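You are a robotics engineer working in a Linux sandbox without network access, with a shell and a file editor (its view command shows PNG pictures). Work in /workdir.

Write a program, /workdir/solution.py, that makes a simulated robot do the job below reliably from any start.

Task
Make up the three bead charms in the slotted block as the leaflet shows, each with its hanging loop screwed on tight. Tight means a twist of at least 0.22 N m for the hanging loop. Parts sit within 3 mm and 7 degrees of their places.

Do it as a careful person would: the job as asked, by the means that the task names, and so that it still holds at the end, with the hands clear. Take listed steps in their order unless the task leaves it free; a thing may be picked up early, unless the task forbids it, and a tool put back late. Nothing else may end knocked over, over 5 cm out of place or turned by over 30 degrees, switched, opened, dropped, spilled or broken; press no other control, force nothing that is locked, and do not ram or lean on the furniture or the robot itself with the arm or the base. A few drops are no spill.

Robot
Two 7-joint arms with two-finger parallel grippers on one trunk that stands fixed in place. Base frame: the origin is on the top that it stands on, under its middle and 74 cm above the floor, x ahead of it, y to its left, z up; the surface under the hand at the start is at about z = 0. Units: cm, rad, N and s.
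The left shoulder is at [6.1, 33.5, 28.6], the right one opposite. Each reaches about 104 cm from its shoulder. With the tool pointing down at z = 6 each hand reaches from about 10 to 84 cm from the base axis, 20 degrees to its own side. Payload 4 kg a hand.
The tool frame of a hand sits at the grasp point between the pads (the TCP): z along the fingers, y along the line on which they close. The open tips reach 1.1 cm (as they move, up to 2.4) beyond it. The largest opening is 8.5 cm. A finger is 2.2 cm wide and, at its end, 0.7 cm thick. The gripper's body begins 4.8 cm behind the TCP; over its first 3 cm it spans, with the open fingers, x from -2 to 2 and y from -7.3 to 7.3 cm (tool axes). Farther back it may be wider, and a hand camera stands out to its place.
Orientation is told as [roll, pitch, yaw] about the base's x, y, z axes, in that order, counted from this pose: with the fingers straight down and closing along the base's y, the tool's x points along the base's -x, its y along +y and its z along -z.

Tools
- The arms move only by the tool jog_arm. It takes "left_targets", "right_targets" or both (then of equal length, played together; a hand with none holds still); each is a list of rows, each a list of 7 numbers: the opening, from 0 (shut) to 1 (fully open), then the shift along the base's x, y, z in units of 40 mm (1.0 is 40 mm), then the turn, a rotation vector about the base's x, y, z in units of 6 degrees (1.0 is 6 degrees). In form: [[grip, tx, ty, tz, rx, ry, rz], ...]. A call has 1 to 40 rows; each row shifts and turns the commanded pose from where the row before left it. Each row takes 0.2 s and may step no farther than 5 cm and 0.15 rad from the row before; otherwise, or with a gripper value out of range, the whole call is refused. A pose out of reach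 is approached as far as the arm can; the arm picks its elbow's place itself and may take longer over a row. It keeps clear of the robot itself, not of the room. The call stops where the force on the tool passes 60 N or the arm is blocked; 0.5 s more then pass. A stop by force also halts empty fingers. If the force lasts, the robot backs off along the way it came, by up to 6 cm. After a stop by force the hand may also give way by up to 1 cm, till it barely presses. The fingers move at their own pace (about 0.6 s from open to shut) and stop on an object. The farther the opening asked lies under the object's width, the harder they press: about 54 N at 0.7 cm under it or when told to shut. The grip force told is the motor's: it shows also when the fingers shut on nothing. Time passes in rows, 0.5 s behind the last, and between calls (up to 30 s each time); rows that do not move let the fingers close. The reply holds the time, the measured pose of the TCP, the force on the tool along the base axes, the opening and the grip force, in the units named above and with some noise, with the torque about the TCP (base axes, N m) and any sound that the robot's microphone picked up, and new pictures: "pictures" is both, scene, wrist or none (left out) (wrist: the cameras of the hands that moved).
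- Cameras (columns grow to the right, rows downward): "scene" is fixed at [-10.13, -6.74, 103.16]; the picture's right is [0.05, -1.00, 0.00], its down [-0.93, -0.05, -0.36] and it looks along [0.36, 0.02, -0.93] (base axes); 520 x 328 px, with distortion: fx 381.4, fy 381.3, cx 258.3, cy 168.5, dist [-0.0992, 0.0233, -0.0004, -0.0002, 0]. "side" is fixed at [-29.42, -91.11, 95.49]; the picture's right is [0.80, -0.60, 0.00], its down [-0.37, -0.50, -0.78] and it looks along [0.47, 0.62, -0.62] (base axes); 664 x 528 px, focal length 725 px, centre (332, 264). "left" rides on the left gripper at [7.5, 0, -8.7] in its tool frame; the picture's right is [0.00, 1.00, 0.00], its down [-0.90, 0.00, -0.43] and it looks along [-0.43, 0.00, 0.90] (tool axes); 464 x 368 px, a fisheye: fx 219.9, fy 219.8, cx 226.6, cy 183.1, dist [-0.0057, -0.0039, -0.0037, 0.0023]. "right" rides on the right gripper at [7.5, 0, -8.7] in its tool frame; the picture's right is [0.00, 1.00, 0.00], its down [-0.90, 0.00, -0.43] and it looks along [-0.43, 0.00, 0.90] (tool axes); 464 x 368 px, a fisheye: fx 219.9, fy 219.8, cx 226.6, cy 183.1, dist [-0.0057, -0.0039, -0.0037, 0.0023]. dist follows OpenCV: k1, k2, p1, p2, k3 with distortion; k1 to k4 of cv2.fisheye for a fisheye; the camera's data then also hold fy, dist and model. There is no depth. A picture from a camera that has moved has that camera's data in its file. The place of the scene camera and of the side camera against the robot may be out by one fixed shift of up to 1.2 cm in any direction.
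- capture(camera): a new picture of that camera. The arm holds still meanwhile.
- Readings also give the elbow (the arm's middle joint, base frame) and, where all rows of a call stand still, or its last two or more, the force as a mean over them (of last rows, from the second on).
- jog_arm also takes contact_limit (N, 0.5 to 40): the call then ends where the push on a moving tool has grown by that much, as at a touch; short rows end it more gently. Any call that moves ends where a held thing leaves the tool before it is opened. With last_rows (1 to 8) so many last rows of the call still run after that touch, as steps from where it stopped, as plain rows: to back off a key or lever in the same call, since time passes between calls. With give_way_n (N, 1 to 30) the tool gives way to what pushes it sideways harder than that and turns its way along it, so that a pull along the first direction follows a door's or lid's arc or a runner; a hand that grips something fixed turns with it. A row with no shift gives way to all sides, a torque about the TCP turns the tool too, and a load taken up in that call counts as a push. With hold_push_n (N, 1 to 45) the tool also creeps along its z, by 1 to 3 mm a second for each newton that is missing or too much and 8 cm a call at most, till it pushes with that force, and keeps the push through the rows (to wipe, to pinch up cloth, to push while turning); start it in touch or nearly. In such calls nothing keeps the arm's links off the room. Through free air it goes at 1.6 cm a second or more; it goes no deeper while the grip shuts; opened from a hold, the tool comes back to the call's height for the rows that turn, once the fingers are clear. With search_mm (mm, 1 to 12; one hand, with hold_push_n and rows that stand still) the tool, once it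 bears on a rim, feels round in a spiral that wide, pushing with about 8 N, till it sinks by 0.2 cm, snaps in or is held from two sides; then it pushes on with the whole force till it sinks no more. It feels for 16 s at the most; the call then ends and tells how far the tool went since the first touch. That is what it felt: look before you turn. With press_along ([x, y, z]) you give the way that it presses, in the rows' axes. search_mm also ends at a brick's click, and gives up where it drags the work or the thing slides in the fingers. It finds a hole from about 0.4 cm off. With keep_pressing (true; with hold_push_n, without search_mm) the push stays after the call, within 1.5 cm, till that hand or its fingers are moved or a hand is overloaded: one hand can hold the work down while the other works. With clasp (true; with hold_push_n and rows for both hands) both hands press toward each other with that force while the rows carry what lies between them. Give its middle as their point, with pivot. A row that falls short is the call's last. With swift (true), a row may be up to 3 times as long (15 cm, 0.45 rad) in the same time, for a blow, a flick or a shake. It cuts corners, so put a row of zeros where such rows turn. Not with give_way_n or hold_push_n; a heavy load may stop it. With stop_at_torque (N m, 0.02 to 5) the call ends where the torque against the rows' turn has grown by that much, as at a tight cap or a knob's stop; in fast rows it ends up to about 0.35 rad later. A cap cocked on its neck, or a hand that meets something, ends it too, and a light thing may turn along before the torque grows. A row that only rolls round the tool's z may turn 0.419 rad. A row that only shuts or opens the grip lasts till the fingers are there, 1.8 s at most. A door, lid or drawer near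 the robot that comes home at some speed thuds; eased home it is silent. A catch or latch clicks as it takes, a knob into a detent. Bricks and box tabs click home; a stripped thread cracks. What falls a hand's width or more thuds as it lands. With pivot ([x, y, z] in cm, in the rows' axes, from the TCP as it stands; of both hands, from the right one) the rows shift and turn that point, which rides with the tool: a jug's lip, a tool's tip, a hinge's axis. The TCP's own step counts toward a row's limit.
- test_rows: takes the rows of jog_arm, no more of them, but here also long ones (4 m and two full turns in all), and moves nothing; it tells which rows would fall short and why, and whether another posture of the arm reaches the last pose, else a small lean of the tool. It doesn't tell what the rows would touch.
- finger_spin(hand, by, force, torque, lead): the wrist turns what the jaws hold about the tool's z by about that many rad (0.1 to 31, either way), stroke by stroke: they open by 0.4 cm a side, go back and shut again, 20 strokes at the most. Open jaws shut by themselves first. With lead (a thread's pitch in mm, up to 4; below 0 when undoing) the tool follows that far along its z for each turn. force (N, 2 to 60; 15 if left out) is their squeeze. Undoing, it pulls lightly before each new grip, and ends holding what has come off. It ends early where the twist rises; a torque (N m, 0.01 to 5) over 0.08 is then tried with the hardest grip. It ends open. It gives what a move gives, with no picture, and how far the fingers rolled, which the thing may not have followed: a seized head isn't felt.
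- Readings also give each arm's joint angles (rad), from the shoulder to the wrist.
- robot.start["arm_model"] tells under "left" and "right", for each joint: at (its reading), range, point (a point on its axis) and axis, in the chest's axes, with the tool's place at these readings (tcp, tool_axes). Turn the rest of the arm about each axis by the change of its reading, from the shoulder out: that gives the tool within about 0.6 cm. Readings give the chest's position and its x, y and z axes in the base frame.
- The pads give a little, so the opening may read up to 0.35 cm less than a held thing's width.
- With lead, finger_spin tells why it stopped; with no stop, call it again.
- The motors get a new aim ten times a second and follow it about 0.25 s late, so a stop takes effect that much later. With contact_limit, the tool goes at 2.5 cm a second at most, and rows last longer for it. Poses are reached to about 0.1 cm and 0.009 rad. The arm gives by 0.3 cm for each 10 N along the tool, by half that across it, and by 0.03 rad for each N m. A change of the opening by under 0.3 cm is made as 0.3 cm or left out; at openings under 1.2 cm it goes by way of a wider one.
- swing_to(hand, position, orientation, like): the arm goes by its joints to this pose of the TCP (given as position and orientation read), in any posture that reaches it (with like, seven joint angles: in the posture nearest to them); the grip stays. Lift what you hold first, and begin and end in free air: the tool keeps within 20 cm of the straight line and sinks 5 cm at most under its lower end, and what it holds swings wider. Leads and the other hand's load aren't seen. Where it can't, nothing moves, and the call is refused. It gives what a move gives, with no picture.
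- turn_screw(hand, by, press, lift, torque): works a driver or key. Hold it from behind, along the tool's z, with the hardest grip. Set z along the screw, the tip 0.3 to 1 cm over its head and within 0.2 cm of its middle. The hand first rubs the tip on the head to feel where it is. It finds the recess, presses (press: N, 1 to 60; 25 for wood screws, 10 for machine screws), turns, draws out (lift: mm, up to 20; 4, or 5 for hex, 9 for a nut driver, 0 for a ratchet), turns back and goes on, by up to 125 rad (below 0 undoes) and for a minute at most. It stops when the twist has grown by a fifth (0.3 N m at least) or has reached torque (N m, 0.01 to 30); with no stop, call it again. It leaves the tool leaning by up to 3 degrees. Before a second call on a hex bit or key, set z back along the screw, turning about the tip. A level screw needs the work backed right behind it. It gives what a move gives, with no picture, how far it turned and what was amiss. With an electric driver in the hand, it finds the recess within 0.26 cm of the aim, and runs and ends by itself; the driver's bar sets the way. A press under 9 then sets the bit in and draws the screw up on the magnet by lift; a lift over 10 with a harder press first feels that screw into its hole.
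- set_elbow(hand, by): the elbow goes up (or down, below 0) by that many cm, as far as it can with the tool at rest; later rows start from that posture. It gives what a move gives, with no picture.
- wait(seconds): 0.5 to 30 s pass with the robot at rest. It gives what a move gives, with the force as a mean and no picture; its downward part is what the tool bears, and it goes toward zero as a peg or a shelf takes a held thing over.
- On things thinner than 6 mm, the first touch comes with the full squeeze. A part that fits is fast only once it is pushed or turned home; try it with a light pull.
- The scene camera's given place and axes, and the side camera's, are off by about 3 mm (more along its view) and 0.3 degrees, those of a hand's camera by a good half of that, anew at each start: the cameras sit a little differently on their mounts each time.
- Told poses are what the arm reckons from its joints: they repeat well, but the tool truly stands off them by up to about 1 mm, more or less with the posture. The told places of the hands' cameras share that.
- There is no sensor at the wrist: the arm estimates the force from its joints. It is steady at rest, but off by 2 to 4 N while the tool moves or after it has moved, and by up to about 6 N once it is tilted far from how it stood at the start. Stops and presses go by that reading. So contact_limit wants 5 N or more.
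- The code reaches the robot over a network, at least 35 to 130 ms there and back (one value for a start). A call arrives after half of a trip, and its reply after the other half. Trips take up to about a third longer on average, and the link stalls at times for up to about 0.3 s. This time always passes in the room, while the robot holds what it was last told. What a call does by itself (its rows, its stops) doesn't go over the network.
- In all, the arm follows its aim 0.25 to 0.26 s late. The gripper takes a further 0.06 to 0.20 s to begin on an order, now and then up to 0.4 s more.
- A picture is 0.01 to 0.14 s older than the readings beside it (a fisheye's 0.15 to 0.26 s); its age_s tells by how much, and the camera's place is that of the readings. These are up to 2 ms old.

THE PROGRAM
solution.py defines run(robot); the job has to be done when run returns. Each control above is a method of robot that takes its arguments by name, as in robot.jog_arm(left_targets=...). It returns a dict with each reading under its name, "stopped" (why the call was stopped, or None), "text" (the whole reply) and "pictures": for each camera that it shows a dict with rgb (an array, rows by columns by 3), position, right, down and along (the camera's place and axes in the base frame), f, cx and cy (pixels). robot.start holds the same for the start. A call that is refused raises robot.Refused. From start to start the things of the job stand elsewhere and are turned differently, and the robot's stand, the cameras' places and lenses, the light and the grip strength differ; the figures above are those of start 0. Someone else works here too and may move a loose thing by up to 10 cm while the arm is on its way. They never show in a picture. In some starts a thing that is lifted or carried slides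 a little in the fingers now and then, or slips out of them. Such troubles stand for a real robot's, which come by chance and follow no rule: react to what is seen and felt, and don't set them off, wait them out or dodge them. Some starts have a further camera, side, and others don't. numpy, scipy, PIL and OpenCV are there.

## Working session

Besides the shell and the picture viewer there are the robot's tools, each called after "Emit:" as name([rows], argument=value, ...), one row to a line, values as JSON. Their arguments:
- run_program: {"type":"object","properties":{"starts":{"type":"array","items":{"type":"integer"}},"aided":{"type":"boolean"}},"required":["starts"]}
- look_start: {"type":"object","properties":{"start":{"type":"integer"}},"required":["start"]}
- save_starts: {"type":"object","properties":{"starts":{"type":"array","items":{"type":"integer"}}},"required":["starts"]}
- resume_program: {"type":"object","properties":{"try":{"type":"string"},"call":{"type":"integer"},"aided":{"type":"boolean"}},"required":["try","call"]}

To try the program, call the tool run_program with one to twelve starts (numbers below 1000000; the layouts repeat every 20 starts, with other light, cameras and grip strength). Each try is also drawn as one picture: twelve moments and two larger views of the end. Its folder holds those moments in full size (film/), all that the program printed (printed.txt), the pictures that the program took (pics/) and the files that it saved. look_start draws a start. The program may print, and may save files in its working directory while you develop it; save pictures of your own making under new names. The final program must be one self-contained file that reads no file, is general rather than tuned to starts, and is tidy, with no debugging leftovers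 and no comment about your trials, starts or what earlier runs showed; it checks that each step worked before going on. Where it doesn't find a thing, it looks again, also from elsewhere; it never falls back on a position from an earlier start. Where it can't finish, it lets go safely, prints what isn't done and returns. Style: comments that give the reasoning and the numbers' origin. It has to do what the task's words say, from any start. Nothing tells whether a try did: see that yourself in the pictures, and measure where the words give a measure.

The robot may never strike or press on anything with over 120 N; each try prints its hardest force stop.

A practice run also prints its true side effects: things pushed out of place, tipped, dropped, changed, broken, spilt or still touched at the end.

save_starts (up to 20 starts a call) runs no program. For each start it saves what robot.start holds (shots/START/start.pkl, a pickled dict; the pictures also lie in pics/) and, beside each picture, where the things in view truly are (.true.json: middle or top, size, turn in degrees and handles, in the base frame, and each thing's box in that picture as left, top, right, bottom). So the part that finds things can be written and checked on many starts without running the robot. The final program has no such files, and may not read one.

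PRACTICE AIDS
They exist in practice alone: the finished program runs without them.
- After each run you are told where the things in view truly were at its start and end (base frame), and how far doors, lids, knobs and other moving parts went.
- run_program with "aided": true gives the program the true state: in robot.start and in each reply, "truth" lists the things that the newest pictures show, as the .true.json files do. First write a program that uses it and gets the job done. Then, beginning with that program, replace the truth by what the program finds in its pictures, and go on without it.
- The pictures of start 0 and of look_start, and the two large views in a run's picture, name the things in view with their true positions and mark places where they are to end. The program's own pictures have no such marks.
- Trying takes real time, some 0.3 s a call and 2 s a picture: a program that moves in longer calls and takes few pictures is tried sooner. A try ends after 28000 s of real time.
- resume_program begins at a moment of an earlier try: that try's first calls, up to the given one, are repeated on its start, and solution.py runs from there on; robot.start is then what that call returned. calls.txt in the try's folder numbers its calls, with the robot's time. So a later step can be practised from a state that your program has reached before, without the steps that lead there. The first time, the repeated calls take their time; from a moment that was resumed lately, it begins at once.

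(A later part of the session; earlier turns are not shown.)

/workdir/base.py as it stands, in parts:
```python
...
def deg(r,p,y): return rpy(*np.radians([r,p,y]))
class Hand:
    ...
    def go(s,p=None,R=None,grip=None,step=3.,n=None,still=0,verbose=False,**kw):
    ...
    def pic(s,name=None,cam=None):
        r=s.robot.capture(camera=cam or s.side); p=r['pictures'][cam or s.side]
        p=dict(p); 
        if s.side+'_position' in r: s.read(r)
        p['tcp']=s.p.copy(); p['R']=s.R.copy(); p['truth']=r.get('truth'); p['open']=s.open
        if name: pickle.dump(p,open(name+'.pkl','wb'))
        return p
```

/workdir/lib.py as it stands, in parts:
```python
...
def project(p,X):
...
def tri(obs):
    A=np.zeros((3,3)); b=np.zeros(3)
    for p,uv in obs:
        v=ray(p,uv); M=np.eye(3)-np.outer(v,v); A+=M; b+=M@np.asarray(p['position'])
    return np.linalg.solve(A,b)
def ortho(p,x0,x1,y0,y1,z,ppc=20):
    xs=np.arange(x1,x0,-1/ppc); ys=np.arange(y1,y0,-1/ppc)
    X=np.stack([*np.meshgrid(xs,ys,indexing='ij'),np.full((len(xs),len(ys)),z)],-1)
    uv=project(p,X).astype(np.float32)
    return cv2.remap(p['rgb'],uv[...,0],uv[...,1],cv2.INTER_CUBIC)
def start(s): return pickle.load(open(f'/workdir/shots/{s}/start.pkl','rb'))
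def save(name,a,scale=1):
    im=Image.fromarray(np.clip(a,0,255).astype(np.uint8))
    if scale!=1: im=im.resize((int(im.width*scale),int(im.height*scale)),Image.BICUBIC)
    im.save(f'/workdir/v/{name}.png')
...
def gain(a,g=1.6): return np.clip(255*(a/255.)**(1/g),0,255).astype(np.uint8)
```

```bash
cd /workdir; ls runs/002_start0 runs/002_start0/*/ | head -70; cut -c1-900 runs/002_start0/printed.txt | tail -n +2| head -40; cat runs/002_start0/calls.txt | cut -c1-200 | head -50
```

```text
runs/002_start0:
bars0.pkl
bars1.pkl
beads0.pkl
beads1.pkl
beads2.pkl
block0.pkl
block1.pkl
block2.pkl
calls.txt
f0.25.pkl
f0.5.pkl
f0.pkl
film
film.png
leaf0.pkl
leaf1.pkl
leaf2.pkl
leaf3.pkl
leaf4.pkl
leaf5.pkl
loops1.pkl
loops2.pkl
loops3.pkl
pics
printed.txt
solution.py

runs/002_start0/film/:
00_0s.png
01_5s.png
02_11s.png
03_11s.png
04_16s.png
05_22s.png
06_28s.png
07_33s.png
08_39s.png
09_39s.png
10_44s.png
11_45s.png

runs/002_start0/pics/:
000_left.json
000_left.png
000_right.json
000_right.png
000_scene.json
000_scene.png
000_side.json
000_side.png
003_right.json
003_right.png
006_right.json
006_right.png
008_right.json
008_right.png
010_right.json
010_right.png
013_right.json
013_right.png
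015_right.json
015_right.png
017_right.json
017_right.png
020_right.json
020_right.png
023_right.json
023_right.png
026_left.json
right t 1.4 aim [ 35. -30.  32.] err [-0.1  -0.01 -0.04] [-0.1 -0.3 -0. ] F [ 0.6 -0.9 -1.6] T [0.28 0.05 0.05] open 8.5 0.0 
time_s: 1.4
left_position: [44.46, 11.75, 25.66]
left_orientation: [0.0, 0.0, 0.0]
left_ft_force: [-0.6, 0.0, -0.1]
left_ft_torque: [0.01, -0.05, 0.0]
left_opening: 8.5
left_grip_force: 0.1
left_joint angles: [0.129, 0.41, -0.541, 1.573, 0.22, 1.22, 2.433]
left_elbow: [22.4, 31.5, 67.32]
right_position: [34.9, -30.01, 31.96]
right_orientation: [-0.002, -0.005, 0.0]
right_ft_force: [0.6, -0.9, -1.6]
right_ft_torque: [0.28, 0.05, 0.05]
right_opening: 8.5
right_grip_force: 0.0
right_joint angles: [-1.234, 0.422, -1.796, 1.829, 0.421, 1.422, 2.494]
right_elbow: [10.31, -49.2, 67.2]
right joints allow a turn about the tool's z of: [6.109, -1.396]
chest position: [0.0, 0.01, 28.57]
chest axes: [[1.0, 0.0, 0.0], [0.0, 1.0, 0.0], [0.0, 0.0, 1.0]]
right t 3.5 aim [ 48.07 -18.6   24.16] err [-0.05  0.03 -0.01] [-0.1  0.2 -0.3] F [ 0.1 -2.2 -3.5] T [-0.03 -0.3   0.35] open 8.5 0.0 
right t 5.2 aim [ 48.07 -31.6   24.16] err [-0.02  0.    0.01] [-0.1  0.1 -0.1] F [ 1.3  0.7 -2.8] T [-0.19  0.14  0.23] open 8.5 0.0 
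right t 7.1 aim [ 48.07 -44.6   24.16] err [ 0.   -0.05  0.  ] [ 0.   0.1 -0.1] F [ 1.1  0.2 -3. ] T [-0.15 -0.28  0.27] open 8.5 0.0 
right t 8.4 aim [ 44.07 -44.6   17.23] err [0.03 0.06 0.07] [-0.1 -0.  -0.1] F [ 1.6 -0.4 -2. ] T [0.05 0.09 0.44] open 8.5 0.0 
right t 10.7 aim [ 44.07 -31.6   17.23] err [0.01 0.01 0.06] [-0.1  0.1 -0.2] F [ 0.8 -1.5 -3.1] T [-0.06 -0.24  0.31] open 8.5 0.0 
right t 12.6 aim [ 44.07 -18.6   17.23] err [0.02 0.08 0.02] [-0.1  0.1 -0.2] F [ 1.6 -1.1 -3. ] T [ 0.01 -0.16  0.32] open 8.5 0.0 
right t 14.5 aim [ 30. -25.  20.] err [-0.12 -0.04  0.07] [ 0.2 -0.1  0.3] F [ 1.3  0.7 -2.2] T [-0.03  0.19  0.09] open 8.5 0.0 
right t 16.1 aim [ 28. -25.  10.] err [-0.03 -0.03 -0.02] [-0.   0.1  0.2] F [ 0.3 -0.1  0.7] T [0.18 0.13 0.14] open 8.5 0.0 
right t 21.9 aim [ 26.7 -27.4   5. ] err [0.28 0.41 0.86] [-0.3  0.1  0.3] F [ 0.3  0.7 -2.1] T [-0.04 -0.06 -0.1 ] open 8.5 0.0 
right t 23.8 aim [ 28. -30.  20.] err [0.26 0.41 0.93] [-0.2 -0.   0.3] F [ 1.4  0.2 -2.7] T [0.07 0.09 0.05] open 8.5 0.1 
left t 25.9 aim [28.  0. 20.] err [-0.06 -0.03 -0.03] [ 0.1 -0.1  0. ] F [ 1.2  0.7 -0.8] T [-0.03  0.35  0.18] open 8.5 0.1 
left t 27.6 aim [28.  0.  8.] err [-0.1  -0.06 -0.03] [0. 0. 0.] F [ 1.   0.9 -0.3] T [0.07 0.27 0.14] open 8.5 0.0 
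left t 28.4 aim [28.  0.  6.] err [-0.02 -0.07  0.  ] [0. 0. 0.] F [ 0.6 -0.5 -0.7] T [0.17 0.11 0.2 ] open 8.5 0.1 
left t 31.1 aim [28. 26. 15.] err [-0.03 -0.04  0.  ] [-0.2  0.   0. ] F [ 1.4 -2.  -2.1] T [0.4  0.25 0.11] open 8.5 0.1 
left t 32.6 aim [32.  26.4  6. ] err [-0.1  -0.03  0.  ] [-0.1  0.2 -0.1] F [ 0.1  0.3 -1.2] T [0.01 0.04 0.09] open 8.5 0.1 
left t 35.2 aim [23.3 26.4  6. ] err [ 3.77 -0.04  0.02] [ 0.1 -0.1  0. ] F [ 0.7  0.9 -1.6] T [0.02 0.17 0.06] open 8.5 0.0 
left t 36.1 aim [23.3 26.4  7. ] err [ 3.76 -0.04 -0.97] [ 0.1 29.9  0. ] F [ 0.6  0.7 -1.6] T [0.03 0.18 0.07] open 8.5 0.1 
left t 36.9 aim [26.  26.4  7. ] err [ 3.77 -0.02 -0.96] [-0.  30.1  0.1] F [ 0.5  0.1 -2. ] T [-0.02  0.06  0.23] open 8.5 0.1 
left t 38.9 aim [28. 26. 20.] err [ 3.78 -0.07 -0.96] [-0.2 30.   0. ] F [ 2.1 -1.8 -0.5] T [ 0.28  0.44 -0.05] open 8.5 0.0 
1 1.4 s jog_arm
2 3.5 s jog_arm
3 3.5 s capture
4 5.2 s jog_arm
5 5.3 s capture
6 7.1 s jog_arm
7 7.2 s capture
8 8.4 s jog_arm
9 8.5 s capture
10 10.7 s jog_arm
11 10.8 s capture
12 12.6 s jog_arm
13 12.7 s capture
14 14.5 s jog_arm
15 14.6 s capture
16 16.1 s jog_arm
17 16.2 s capture
18 21.9 s jog_arm
19 22.0 s capture
20 23.8 s jog_arm
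21 25.9 s jog_arm
22 26.0 s capture
23 27.6 s jog_arm
24 27.6 s capture
25 28.4 s jog_arm
26 28.5 s capture
27 31.1 s jog_arm
28 31.2 s capture
29 32.6 s jog_arm
30 32.7 s capture
31 35.2 s jog_arm
32 35.3 s capture
33 36.1 s jog_arm
34 36.1 s capture
35 36.9 s jog_arm
36 37.0 s capture
37 38.9 s jog_arm
38 39.0 s capture
39 40.7 s jog_arm
40 40.8 s capture
41 42.6 s jog_arm
42 42.7 s capture
43 44.5 s jog_arm
44 44.6 s capture
```

```bash
cd /workdir; cat >> lib.py <<'EOF'
def pk(run,name):
    import glob
    d=sorted(glob.glob(f'/workdir/runs/{run:03d}_*'))[0] if isinstance(run,int) else run
    return pickle.load(open(f'{d}/{name}.pkl','rb'))
def plane_view(p,o,u,v,w,h,ppc):
    o,u,v=map(np.array,(o,u,v))
    a=(np.arange(int(w*ppc))+.5)/ppc-w/2; b=(np.arange(int(h*ppc))+.5)/ppc-h/2
    X=o+a[None,:,None]*u+b[:,None,None]*v
    uv=project(p,X).astype(np.float32)
    return cv2.remap(p['rgb'],uv[...,0],uv[...,1],cv2.INTER_CUBIC)
def grid(ims,n):
    h=max(i.shape[0] for i in ims); w=max(i.shape[1] for i in ims)
    M=np.zeros((h*((len(ims)+n-1)//n),w*n,3),np.uint8)
    for k,i in enumerate(ims): M[k//n*h:k//n*h+i.shape[0],k%n*w:k%n*w+i.shape[1]]=i
    return M
EOF
python3 -c "
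from lib import *
n=np.array([-.866,0,.5]); up=np.array([.5,0,.866]); c=np.array([47.4,-31.6,13])
ims={}
for i,(v,y) in enumerate([(7,13),(7,0),(7,-13),(-7,-13),(-7,0),(-7,13)]):
    p=pk(2,f'leaf{i}'); ims[v,y]=plane_view(p,c+up*v+[0,y,0],[0,-1,0],-up,17,17,32)
save('leaf',gain(grid([ims[v,y] for v in (7,-7) for y in (13,0,-13)],3),1.3))
"
```

```text
(no output)
```

View /workdir/v/leaf.png

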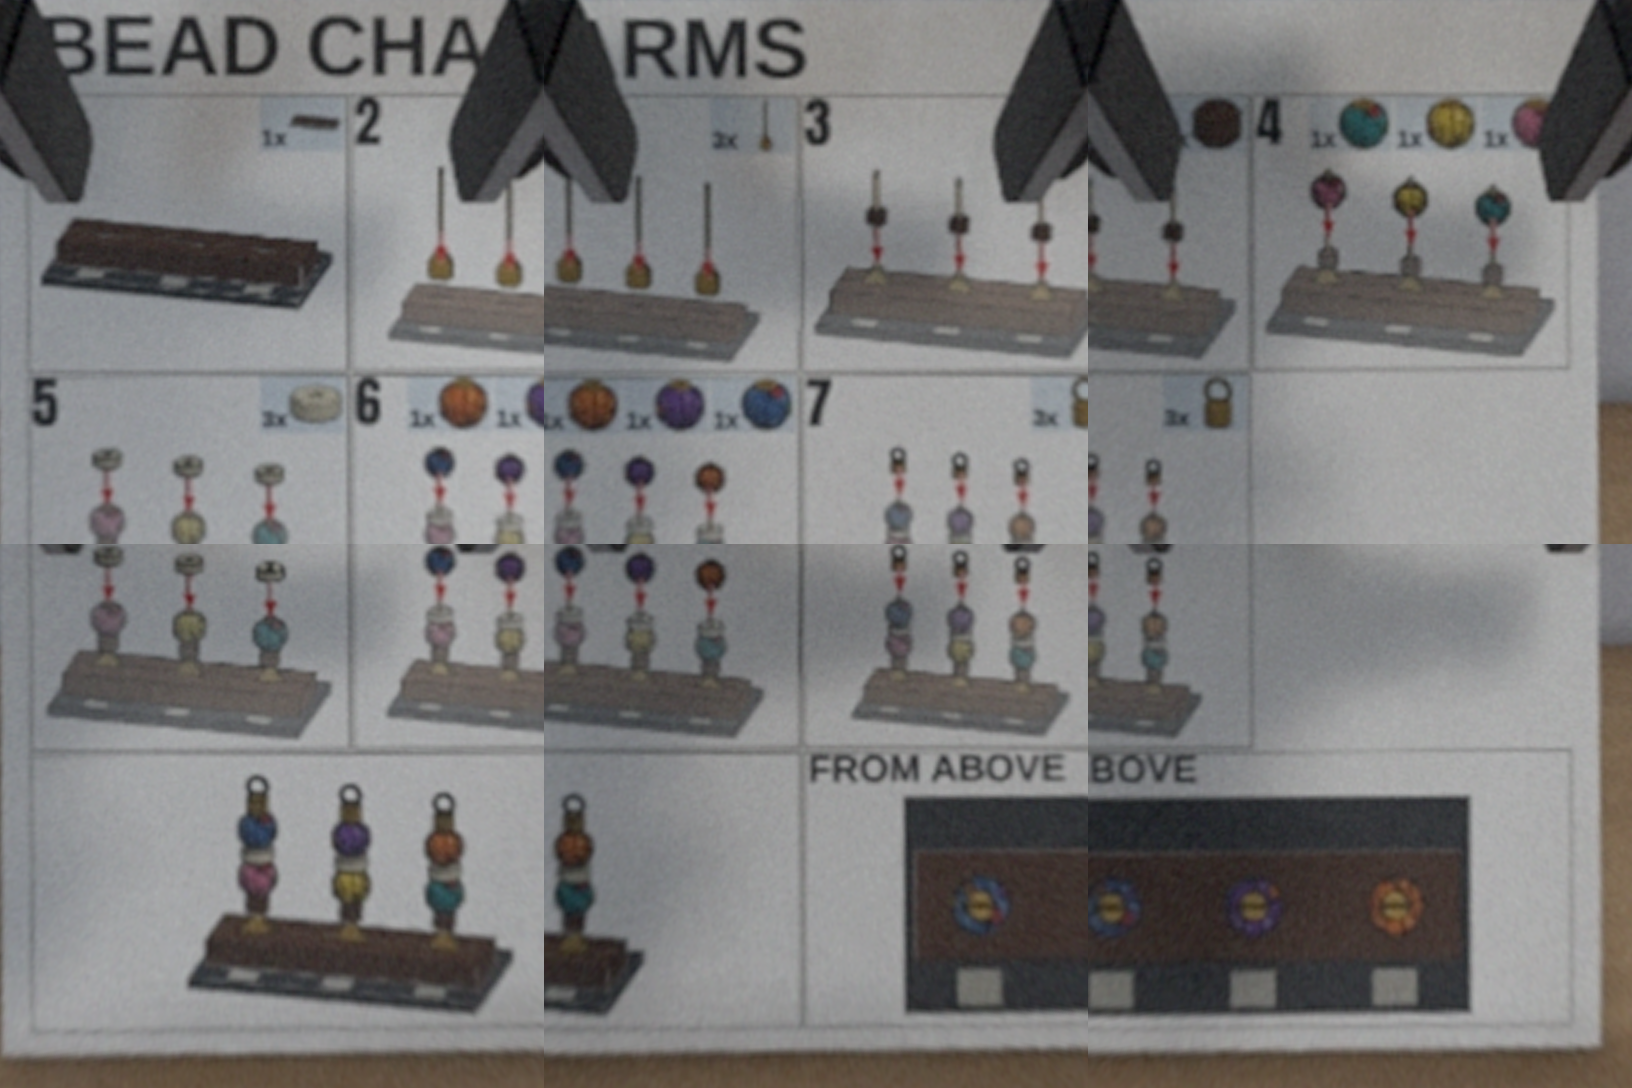

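```bash
cd /workdir; python3 -c "
from lib import *
save('a',gain(grid([pk(2,n)['rgb'] for n in ['beads1','beads2','block1','bars0','bars1','loops1']],3),1.5),1.3)
save('b',gain(grid([pk(2,n)['rgb'][30:300,60:400] for n in ['block2','bars1','loops1','f0']],2),1.6),2.4)
"
```

```text
(no output)
```

View /workdir/v/a.png

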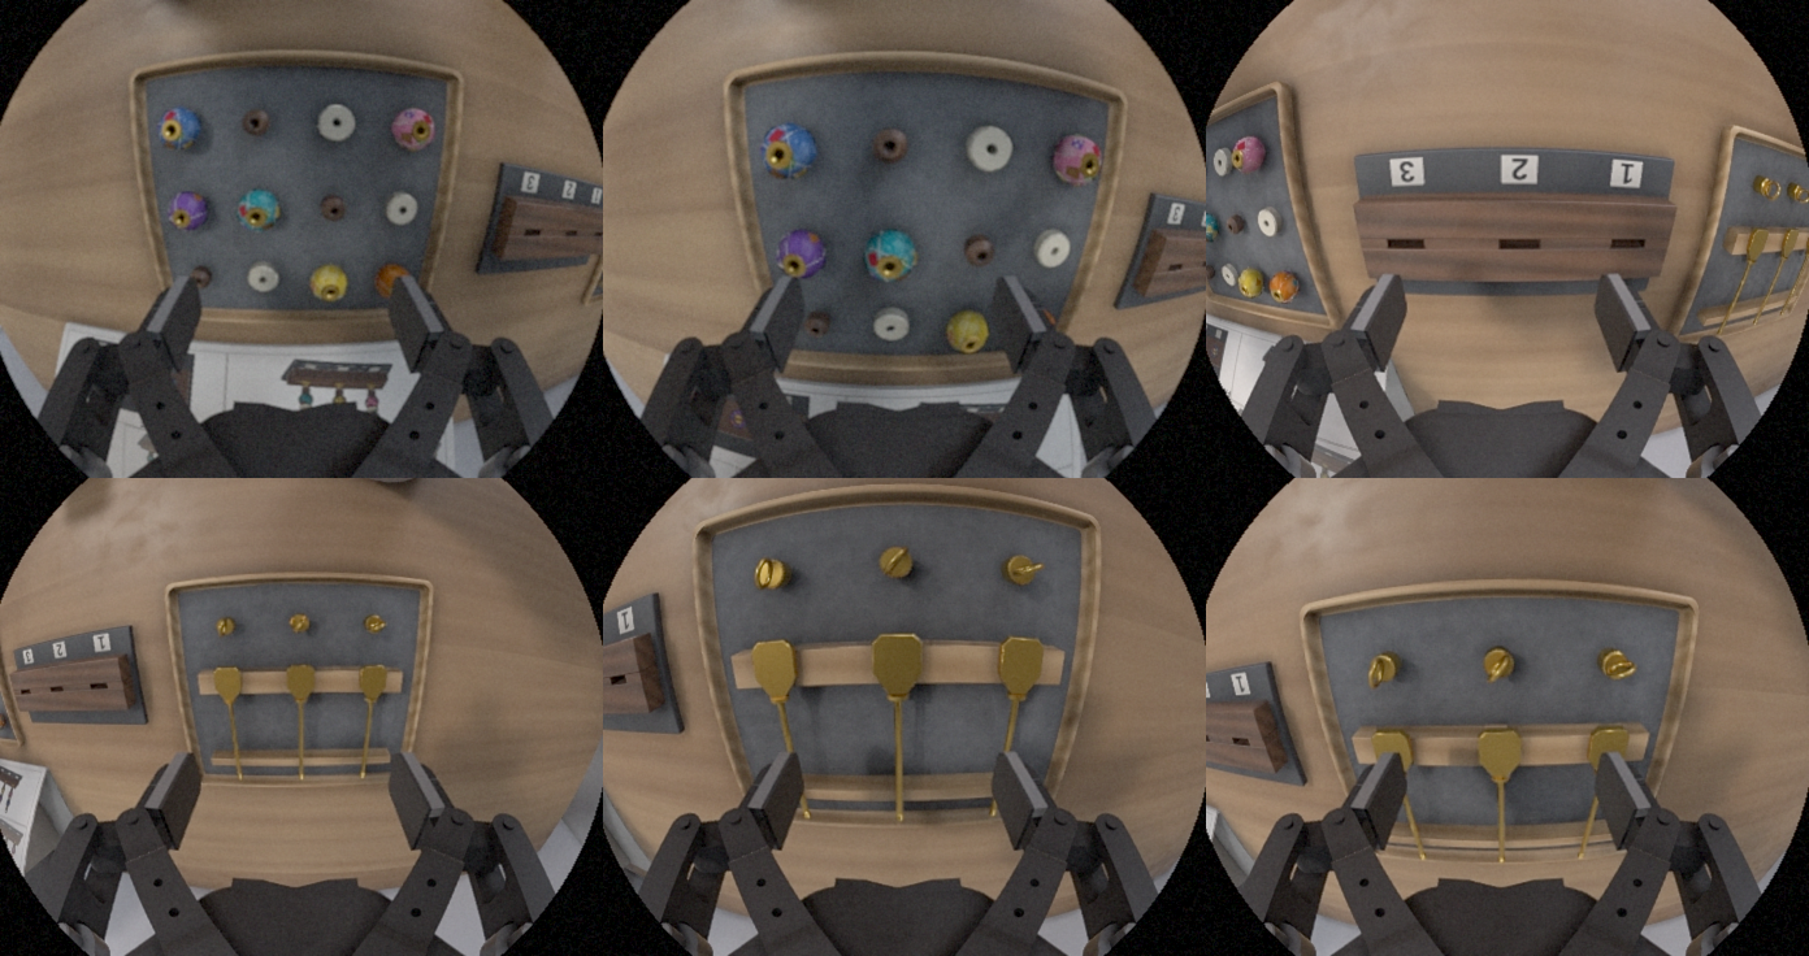

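View /workdir/v/b.png

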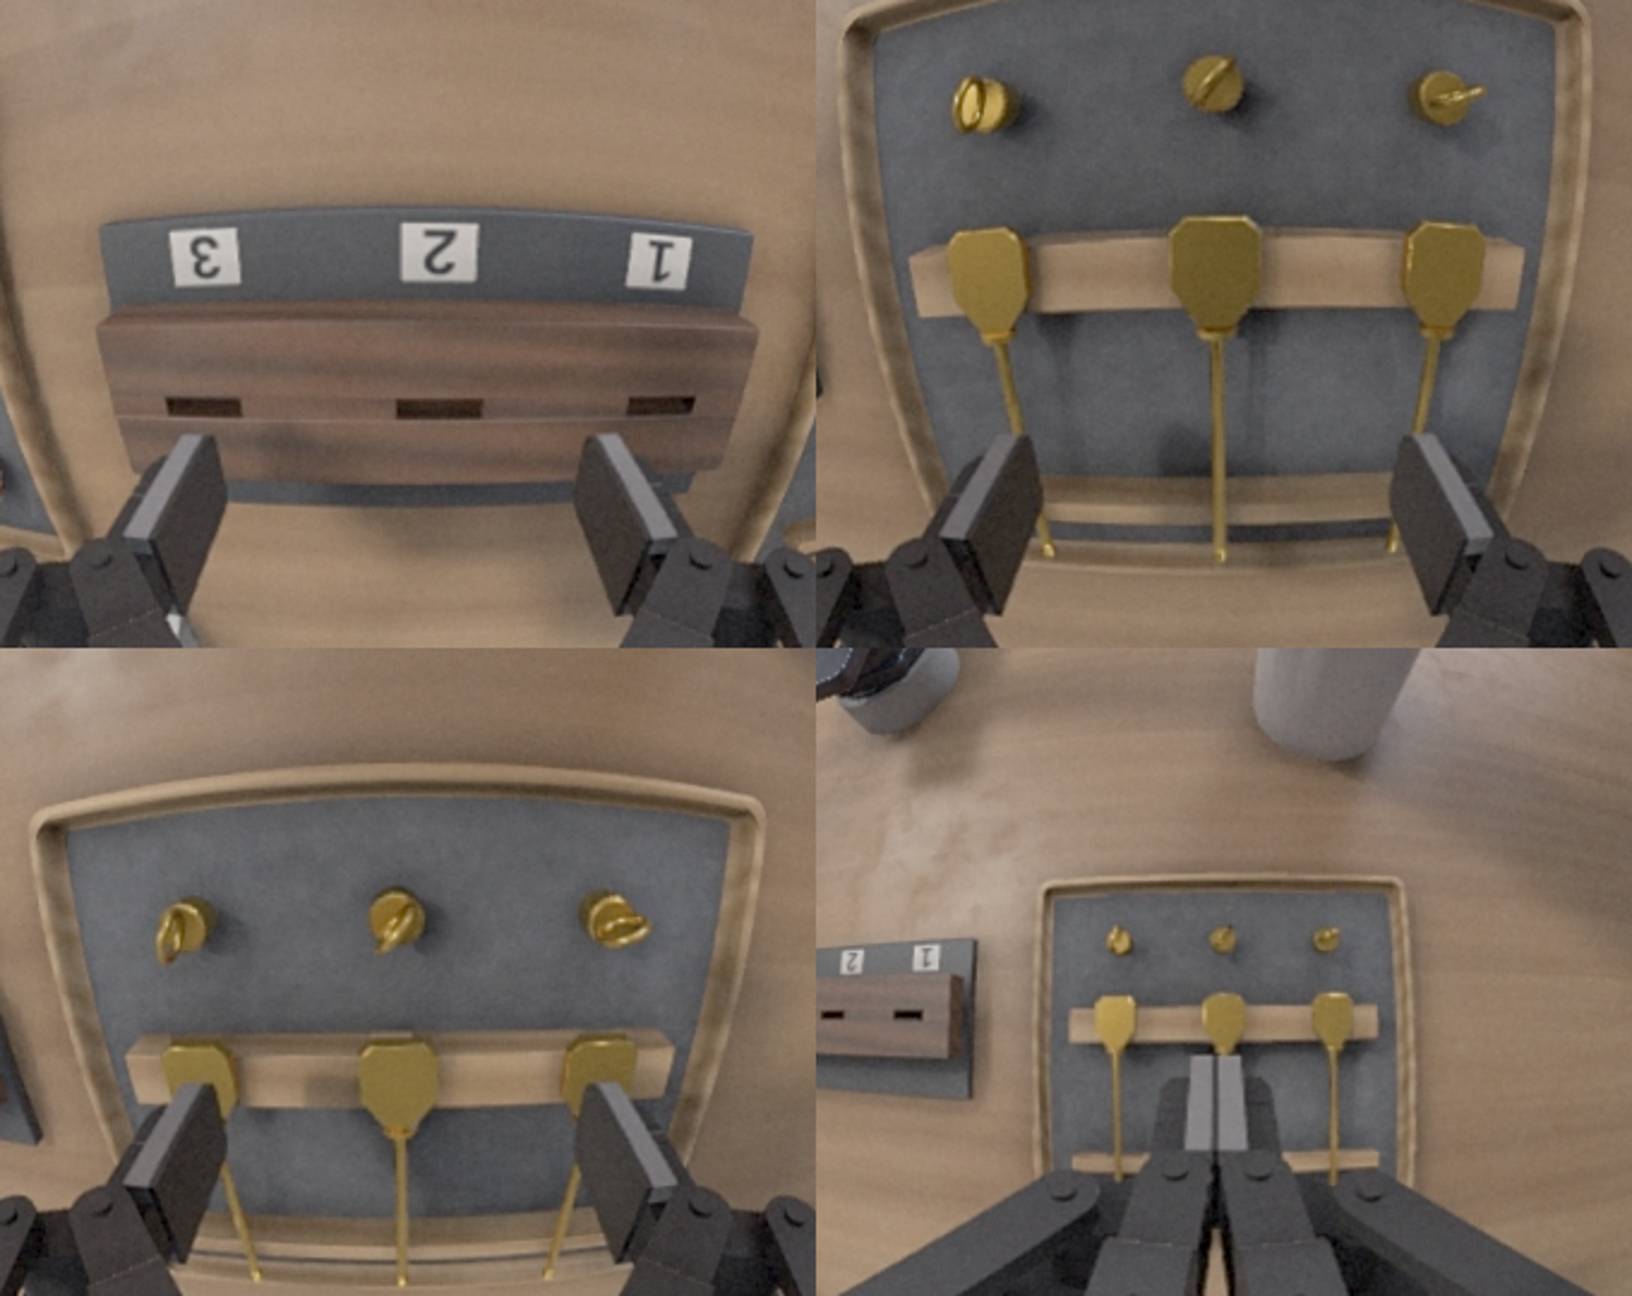

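```bash
cd /workdir; python3 -c "
from lib import *
# leaflet in all starts from right wrist camera / side
ims=[]
for s in range(20):
    P=start(s)['pictures']
    T=[t for f in ['scene','right','side'] for t in json.load(open(f'shots/{s}/pics/000_{f}.true.json'))['things'] if t['name']=='spacer disc']
    c=np.mean(list({tuple(t['centre']) for t in T}),0)
    cc=np.array([47.4,-31.6,13])+[c[0]-26.7,c[1]+22.6,0]
    a=plane_view(P['right'],cc,[0,-1,0],[-.5,0,-.866],48,32,8)
    ims.append(gain(a*(200/np.percentile(a,90)),1.0))
save('a',grid(ims,4))
"
```

```text
(no output)
```

View /workdir/v/a.png

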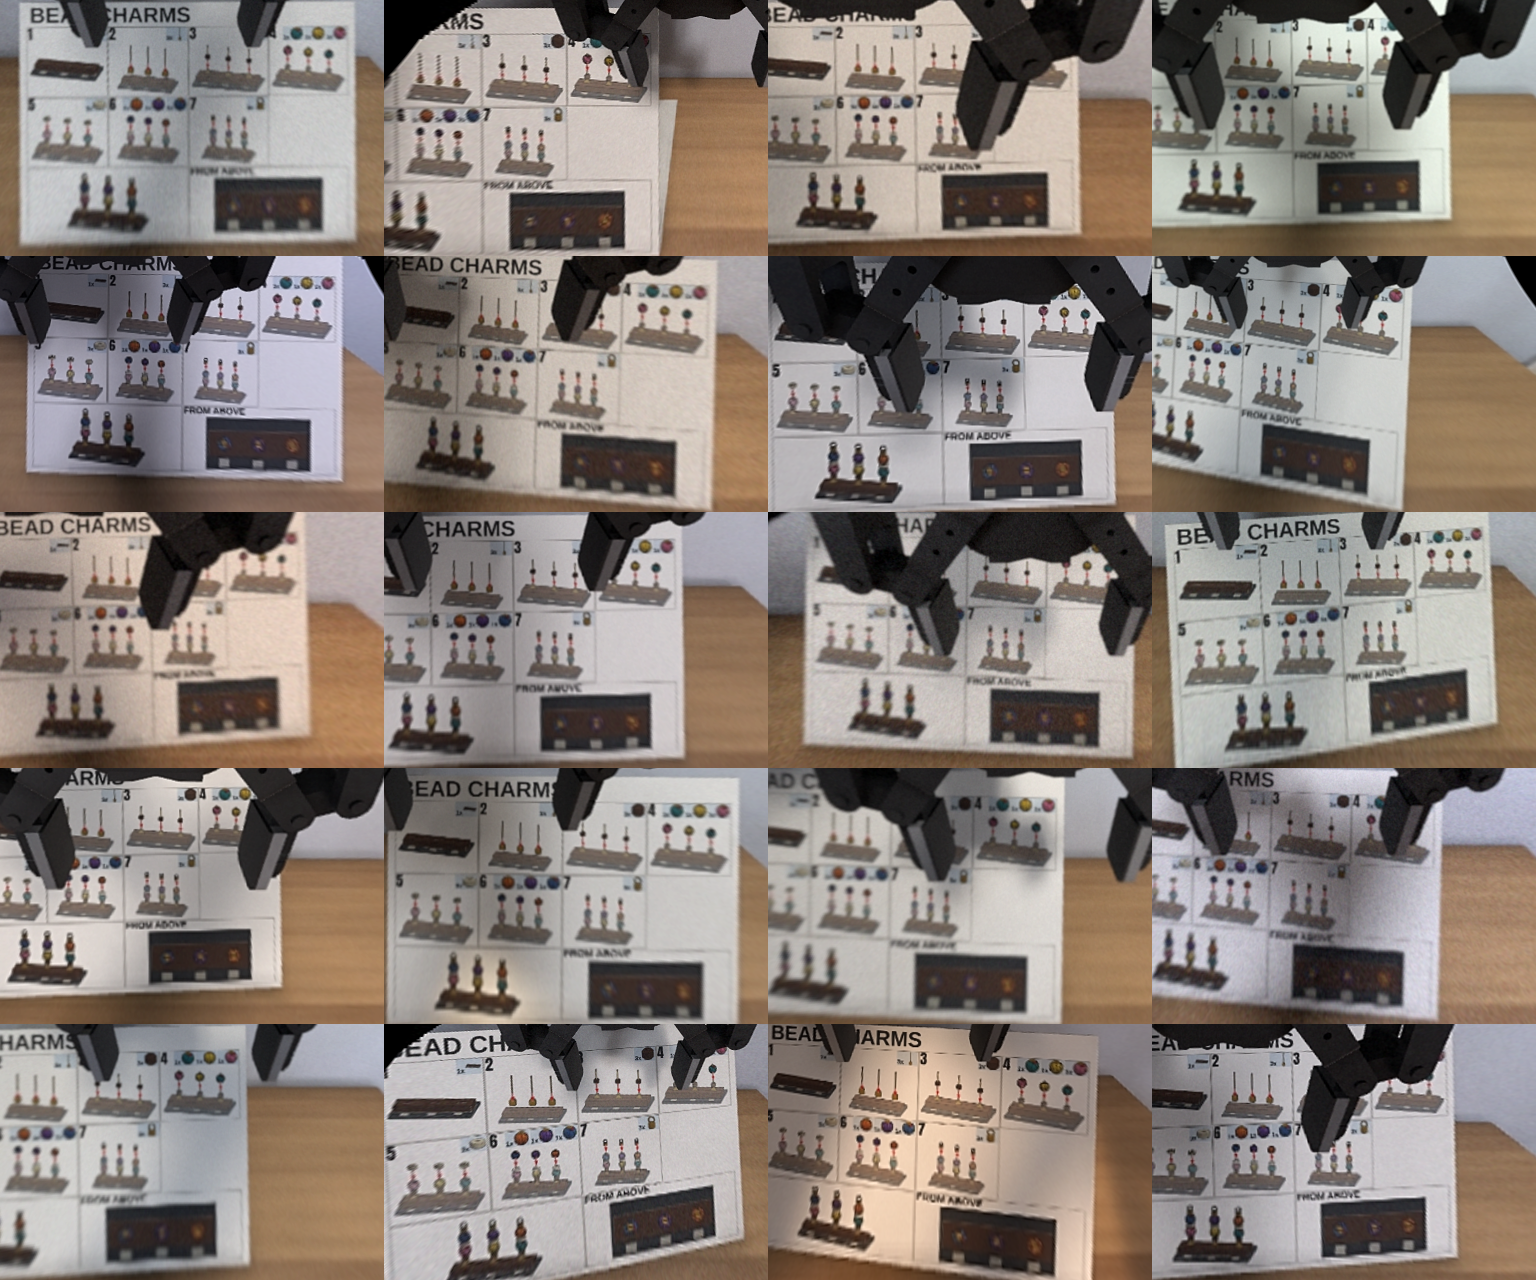

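```bash
cd /workdir; cat >> lib.py <<'EOF'
def ticks(a,x1,y1,ppc):
    a=a.copy()
    for k in range(int(np.ceil(x1-a.shape[0]/ppc)),int(x1)+1):
        r=int(round((x1-k)*ppc)); cv2.line(a,(0,r),(8,r),(255,255,0),1); cv2.putText(a,str(k),(10,r+4),0,.35,(255,255,0),1)
    for k in range(int(np.ceil(y1-a.shape[1]/ppc)),int(y1)+1):
        c=int(round((y1-k)*ppc)); cv2.line(a,(c,0),(c,8),(255,255,0),1); cv2.putText(a,str(k),(c-6,20),0,.35,(255,255,0),1)
    return a
EOF
python3 -c "
from lib import *
a,b,c=pk(2,'block0'),pk(2,'block2'),pk(2,'f0')
print(a['position'],b['position'],c['position'])
# slot corners in block2 / f0
o=lambda u,v:(u/2.4+60-.3,v/2.4+30-.3)
print(tri([(b,o(661,407)),(c,o(908-816,1015-648))]), tri([(b,o(660,263)),(c,o(926-816,957-648))]))
d,e=pk(2,'bars1'),pk(2,'loops1')
print('tip',tri([(d,o(1220-816,560)),(e,o(402,1283-648))]),'pad end',tri([(d,o(1215-816,217)),(e,o(399,1040-648))]))
A=ticks(gain(ortho(b,21,34,-11,11,2.6,36)),34,11,36)
B=ticks(gain(ortho(d,21,39,15,37,2.3,36)),39,37,36)
save('a',grid([A,B],2))
"
```

```text
[2.047e+01 2.000e-02 2.864e+01] [20.45  0.04 14.75] [29.66 25.99 30.33]
[27.45447738  7.5438421   2.71771956] [23.6419722   7.54692573  1.02629409]
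tip [38.34395786 26.56107307  1.41717669] pad end [26.43210198 26.40796325  1.9163539 ]
```

View /workdir/v/a.png

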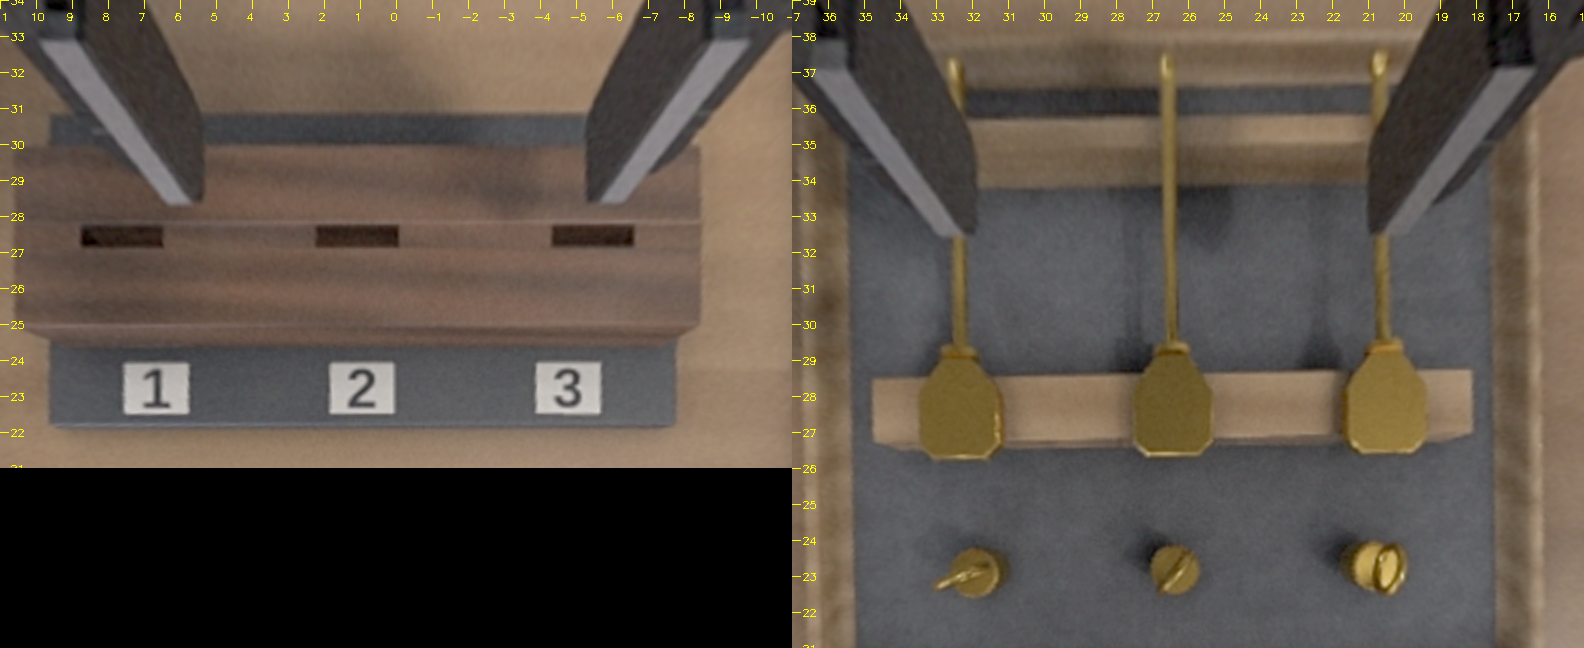

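```bash
cd /workdir; cat > kin.py <<'EOF'
import numpy as np
from scipy.spatial.transform import Rotation as Rot
from lib import start
from base import deg
AM=start(0)['arm_model']; CH=np.array([0,0,28.57])
def fk(side,q):
    m=AM[side]; R=np.eye(3); t=np.zeros(3); pts=[]; axs=[]
    for a,p,qi,q0 in zip(m['axis'],m['point'],q,m['at']):
        a=np.array(a); a=a/np.linalg.norm(a); p=np.array(p)
        pts.append(R@p+t+CH); axs.append(R@a)
        Q=Rot.from_rotvec(a*(qi-q0)).as_matrix()
        t=R@(p-Q@p)+t; R=R@Q
    return R@np.array(m['tcp'])+t+CH, R@np.array(m['tool_axes']).T, np.array(pts), np.array(axs)
if __name__=='__main__':
    for s in ('left','right'):
        p,R,pts,axs=fk(s,np.zeros(7)); print(p.round(2),'\n',R.round(2),'\n',pts.round(2),'\n',axs.round(2))
    print(fk('right',[-1.234, 0.422, -1.796, 1.829, 0.421, 1.422, 2.494])[:2])
    for s in range(20):
        d=start(s); print(s,d['left_joint angles'],d['right_joint angles'])
EOF
python3 kin.py
```

```text
[  5.98  32.86 133.02] 
 [[-1. -0. -0.]
 [ 0. -1. -0.]
 [-0. -0.  1.]] 
 [[  6.    33.    15.74]
 [  6.    33.53  28.57]
 [  6.    34.17  49.61]
 [  6.    33.53  70.64]
 [  6.    32.9   91.49]
 [  5.99  32.88 102.07]
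 [  5.98  32.86 118.82]] 
 [[ 0.  0. -1.]
 [ 0.  1.  0.]
 [-0. -0.  1.]
 [ 0.  1.  0.]
 [-0. -0.  1.]
 [ 0.  1.  0.]
 [-0. -0.  1.]]
[  6.   -32.86 133.03] 
 [[-1.  0. -0.]
 [-0. -1.  0.]
 [-0.  0.  1.]] 
 [[  6.   -33.    15.74]
 [  6.   -33.54  28.57]
 [  6.   -34.17  49.62]
 [  6.   -33.53  70.65]
 [  6.   -32.9   91.48]
 [  5.99 -32.88 102.08]
 [  6.   -32.86 118.83]] 
 [[ 0.  0.  1.]
 [-0.  1.  0.]
 [ 0.  0. -1.]
 [-0.  1. -0.]
 [ 0.  0. -1.]
 [-0.  1.  0.]
 [ 0. -0. -1.]]
(array([ 34.94398454, -29.97885407,  31.97669018]), array([[-9.99979677e-01,  2.14671841e-04,  6.41014608e-03],
       [ 2.00001641e-04,  9.99997330e-01, -2.31099025e-03],
       [-6.41062514e-03, -2.30966101e-03, -9.99977049e-01]]))
0 [0.129, 0.41, -0.541, 1.573, 0.22, 1.22, 2.433] [-0.754, 0.555, -1.424, 1.48, 0.548, 1.571, 2.498]
1 [0.642, 0.834, -0.157, 0.597, 0.117, 1.716, 2.412] [-0.12, 0.55, 0.637, 1.356, -0.326, 1.34, -2.381]
2 [-0.056, 0.33, -0.66, 1.59, 0.208, 1.293, 2.505] [-0.367, 0.318, -1.009, 1.525, 0.272, 1.445, 2.489]
3 [-0.028, 0.379, -0.757, 1.412, 0.258, 1.45, 2.419] [-0.642, 0.639, -1.389, 1.531, 0.628, 1.496, 2.382]
4 [2.311, -0.88, 1.391, 1.731, 0.862, 1.606, 2.162] [0.117, 0.415, -0.588, 1.517, 0.236, 1.283, 2.41]
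5 [-0.045, 0.342, -0.646, 1.63, 0.215, 1.241, 2.499] [-0.216, 0.297, -0.808, 1.562, 0.216, 1.375, 2.531]
6 [0.894, 0.38, 0.14, 1.534, -0.056, 1.23, 2.396] [0.105, 0.209, 0.609, 1.763, -0.127, 1.208, -2.601]
7 [0.473, 0.218, -0.267, 1.484, 0.058, 1.445, 2.4] [-0.443, 0.478, -0.93, 1.599, 0.396, 1.267, 2.588]
8 [-0.801, 0.586, -1.396, 1.653, 0.586, 1.405, 2.47] [0.661, 0.288, -0.115, 1.424, 0.033, 1.433, 2.367]
9 [-0.648, 0.478, -1.108, 1.669, 0.452, 1.272, 2.594] [-0.211, 0.302, -0.817, 1.534, 0.218, 1.4, 2.522]
10 [0.859, 0.417, -0.003, 1.197, 0.002, 1.525, 2.278] [0.113, 0.351, 0.74, 1.691, -0.251, 1.197, -2.452]
11 [-0.093, 0.316, -0.661, 1.649, 0.202, 1.246, 2.531] [-0.606, 0.527, -1.279, 1.405, 0.503, 1.571, 2.51]
12 [0.07, 0.328, -0.541, 1.531, 0.175, 1.326, 2.519] [2.068, -0.565, 1.269, 1.813, 0.539, 1.522, 2.262]
13 [-0.654, 0.593, -1.251, 1.658, 0.579, 1.323, 2.443] [-0.082, 0.328, -0.74, 1.445, 0.22, 1.452, 2.485]
14 [0.588, 0.958, -0.188, 0.536, 0.155, 1.655, 2.456] [0.01, 0.188, 0.604, 1.71, -0.11, 1.278, -2.525]
15 [-0.049, 0.393, -0.695, 1.651, 0.265, 1.194, 2.435] [-0.672, 0.606, -1.398, 1.508, 0.597, 1.524, 2.423]
16 [-0.082, 0.267, -0.642, 1.501, 0.161, 1.428, 2.576] [-0.827, 0.578, -1.499, 1.524, 0.578, 1.573, 2.484]
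17 [0.768, 0.384, -0.026, 1.569, 0.01, 1.187, 2.344] [0.344, 0.452, 0.848, 1.604, -0.353, 1.243, -2.569]
18 [0.072, 0.347, -0.532, 1.595, 0.183, 1.248, 2.505] [-0.579, 0.569, -1.295, 1.435, 0.546, 1.538, 2.456]
19 [-0.49, 0.606, -0.983, 1.421, 0.503, 1.381, 2.639] [0.019, 0.36, -0.635, 1.525, 0.218, 1.326, 2.464]
```

```bash
cd /workdir; python3 -c "
from lib import *
# where the table's back edge, the leaflet and the block are, per layout: plan views from the scene/side cameras
ims=[]
for s in [0,1,2,4,8,14,17,18]:
    P=start(s)['pictures']
    a=ortho(P['scene'],-15,85,-70,70,0,3.5); ims.append(gain(a,1.4))
    a=ims[-1]
    for x in range(0,90,10): cv2.line(a,(0,int((85-x)*3.5)),(500,int((85-x)*3.5)),(255,255,0) if x%50 else (255,0,0),1)
    for y in range(-60,70,20): cv2.line(a,(int((70-y)*3.5),0),(int((70-y)*3.5),400),(255,255,0) if y else (255,0,0),1)
save('a',grid(ims,3))
"
```

```text
(no output)
```

View /workdir/v/a.png

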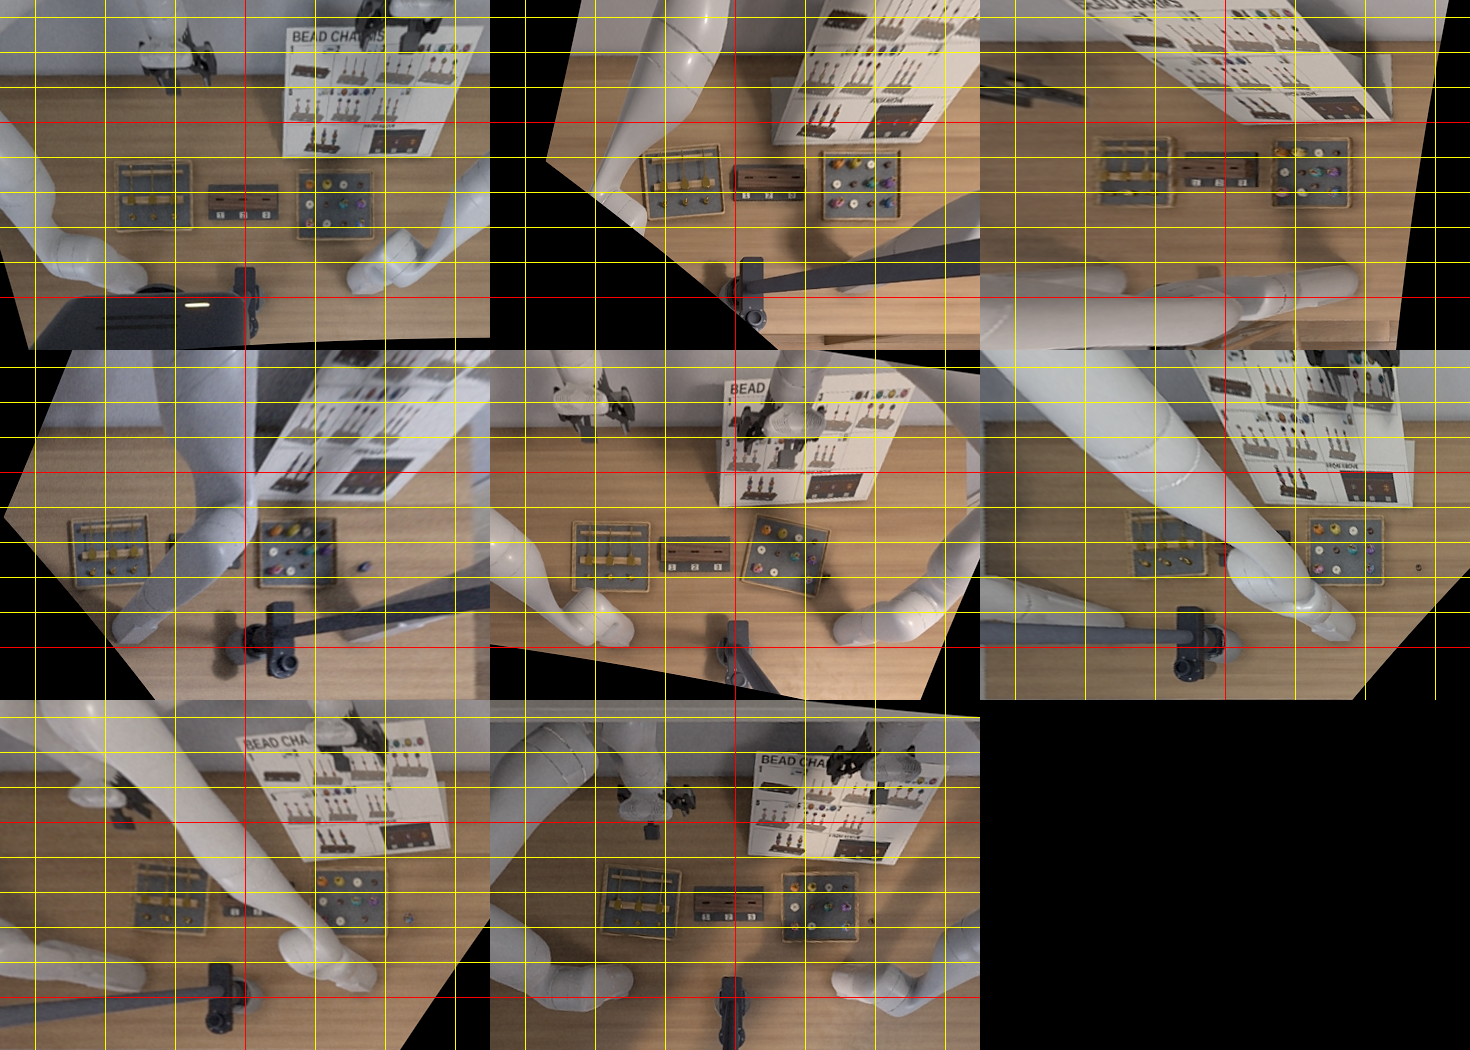

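```bash
cd /workdir; cat > e2.py <<'EOF'
def run(robot):
    L,R=Hand(robot,'left'),Hand(robot,'right')
    # hand shape: look at the left hand with the right camera
    R.go([32,-22,27],deg(0,0,0))
    L.go([32,8,20],deg(0,0,0))
    R.go([32,-12,27],deg(55,0,0)); R.pic('h0')
    L.go(R=deg(0,0,90)); R.pic('h1')
    L.go(grip=.2,still=3); R.pic('h2')
    L.go(R=deg(0,0,0)); R.pic('h3')
    R.go([32,-25,27],deg(0,0,0))
    # wall
    L.go([50,15,15],deg(0,-45,0),grip=0); L.pic('w0')
    L.go([60,15,15]); 
    L.go([75,15,15],contact_limit=6,verbose=True)
    L.go(L.p-[12,0,0])
    L.go([40,15,15],deg(0,0,0),grip=1)
    def test(p,Rm):
        d=np.array(p)-L.cp; w=Rot.from_matrix(Rm@L.cR.T).as_rotvec()
        r=robot.test_rows(left_targets=[[1,*map(float,d/4),*map(float,w/np.radians(6))]])
        print(p,{k:v for k,v in r.items() if k!='pictures'})
    test([27,7.5,6],deg(0,-45,0))
    test([27,1,6],deg(0,-45,0))
    test([27,-5.5,6],deg(0,-45,0))
    test([27,-15.5,6],deg(0,-45,0))
    test([27,17.5,6],deg(0,-45,0))
    test([32,44,3],deg(0,45,0))
    test([32,33,3],deg(0,45,0))
EOF
cat base.py e2.py > solution.py
```

```text
(no output)
```

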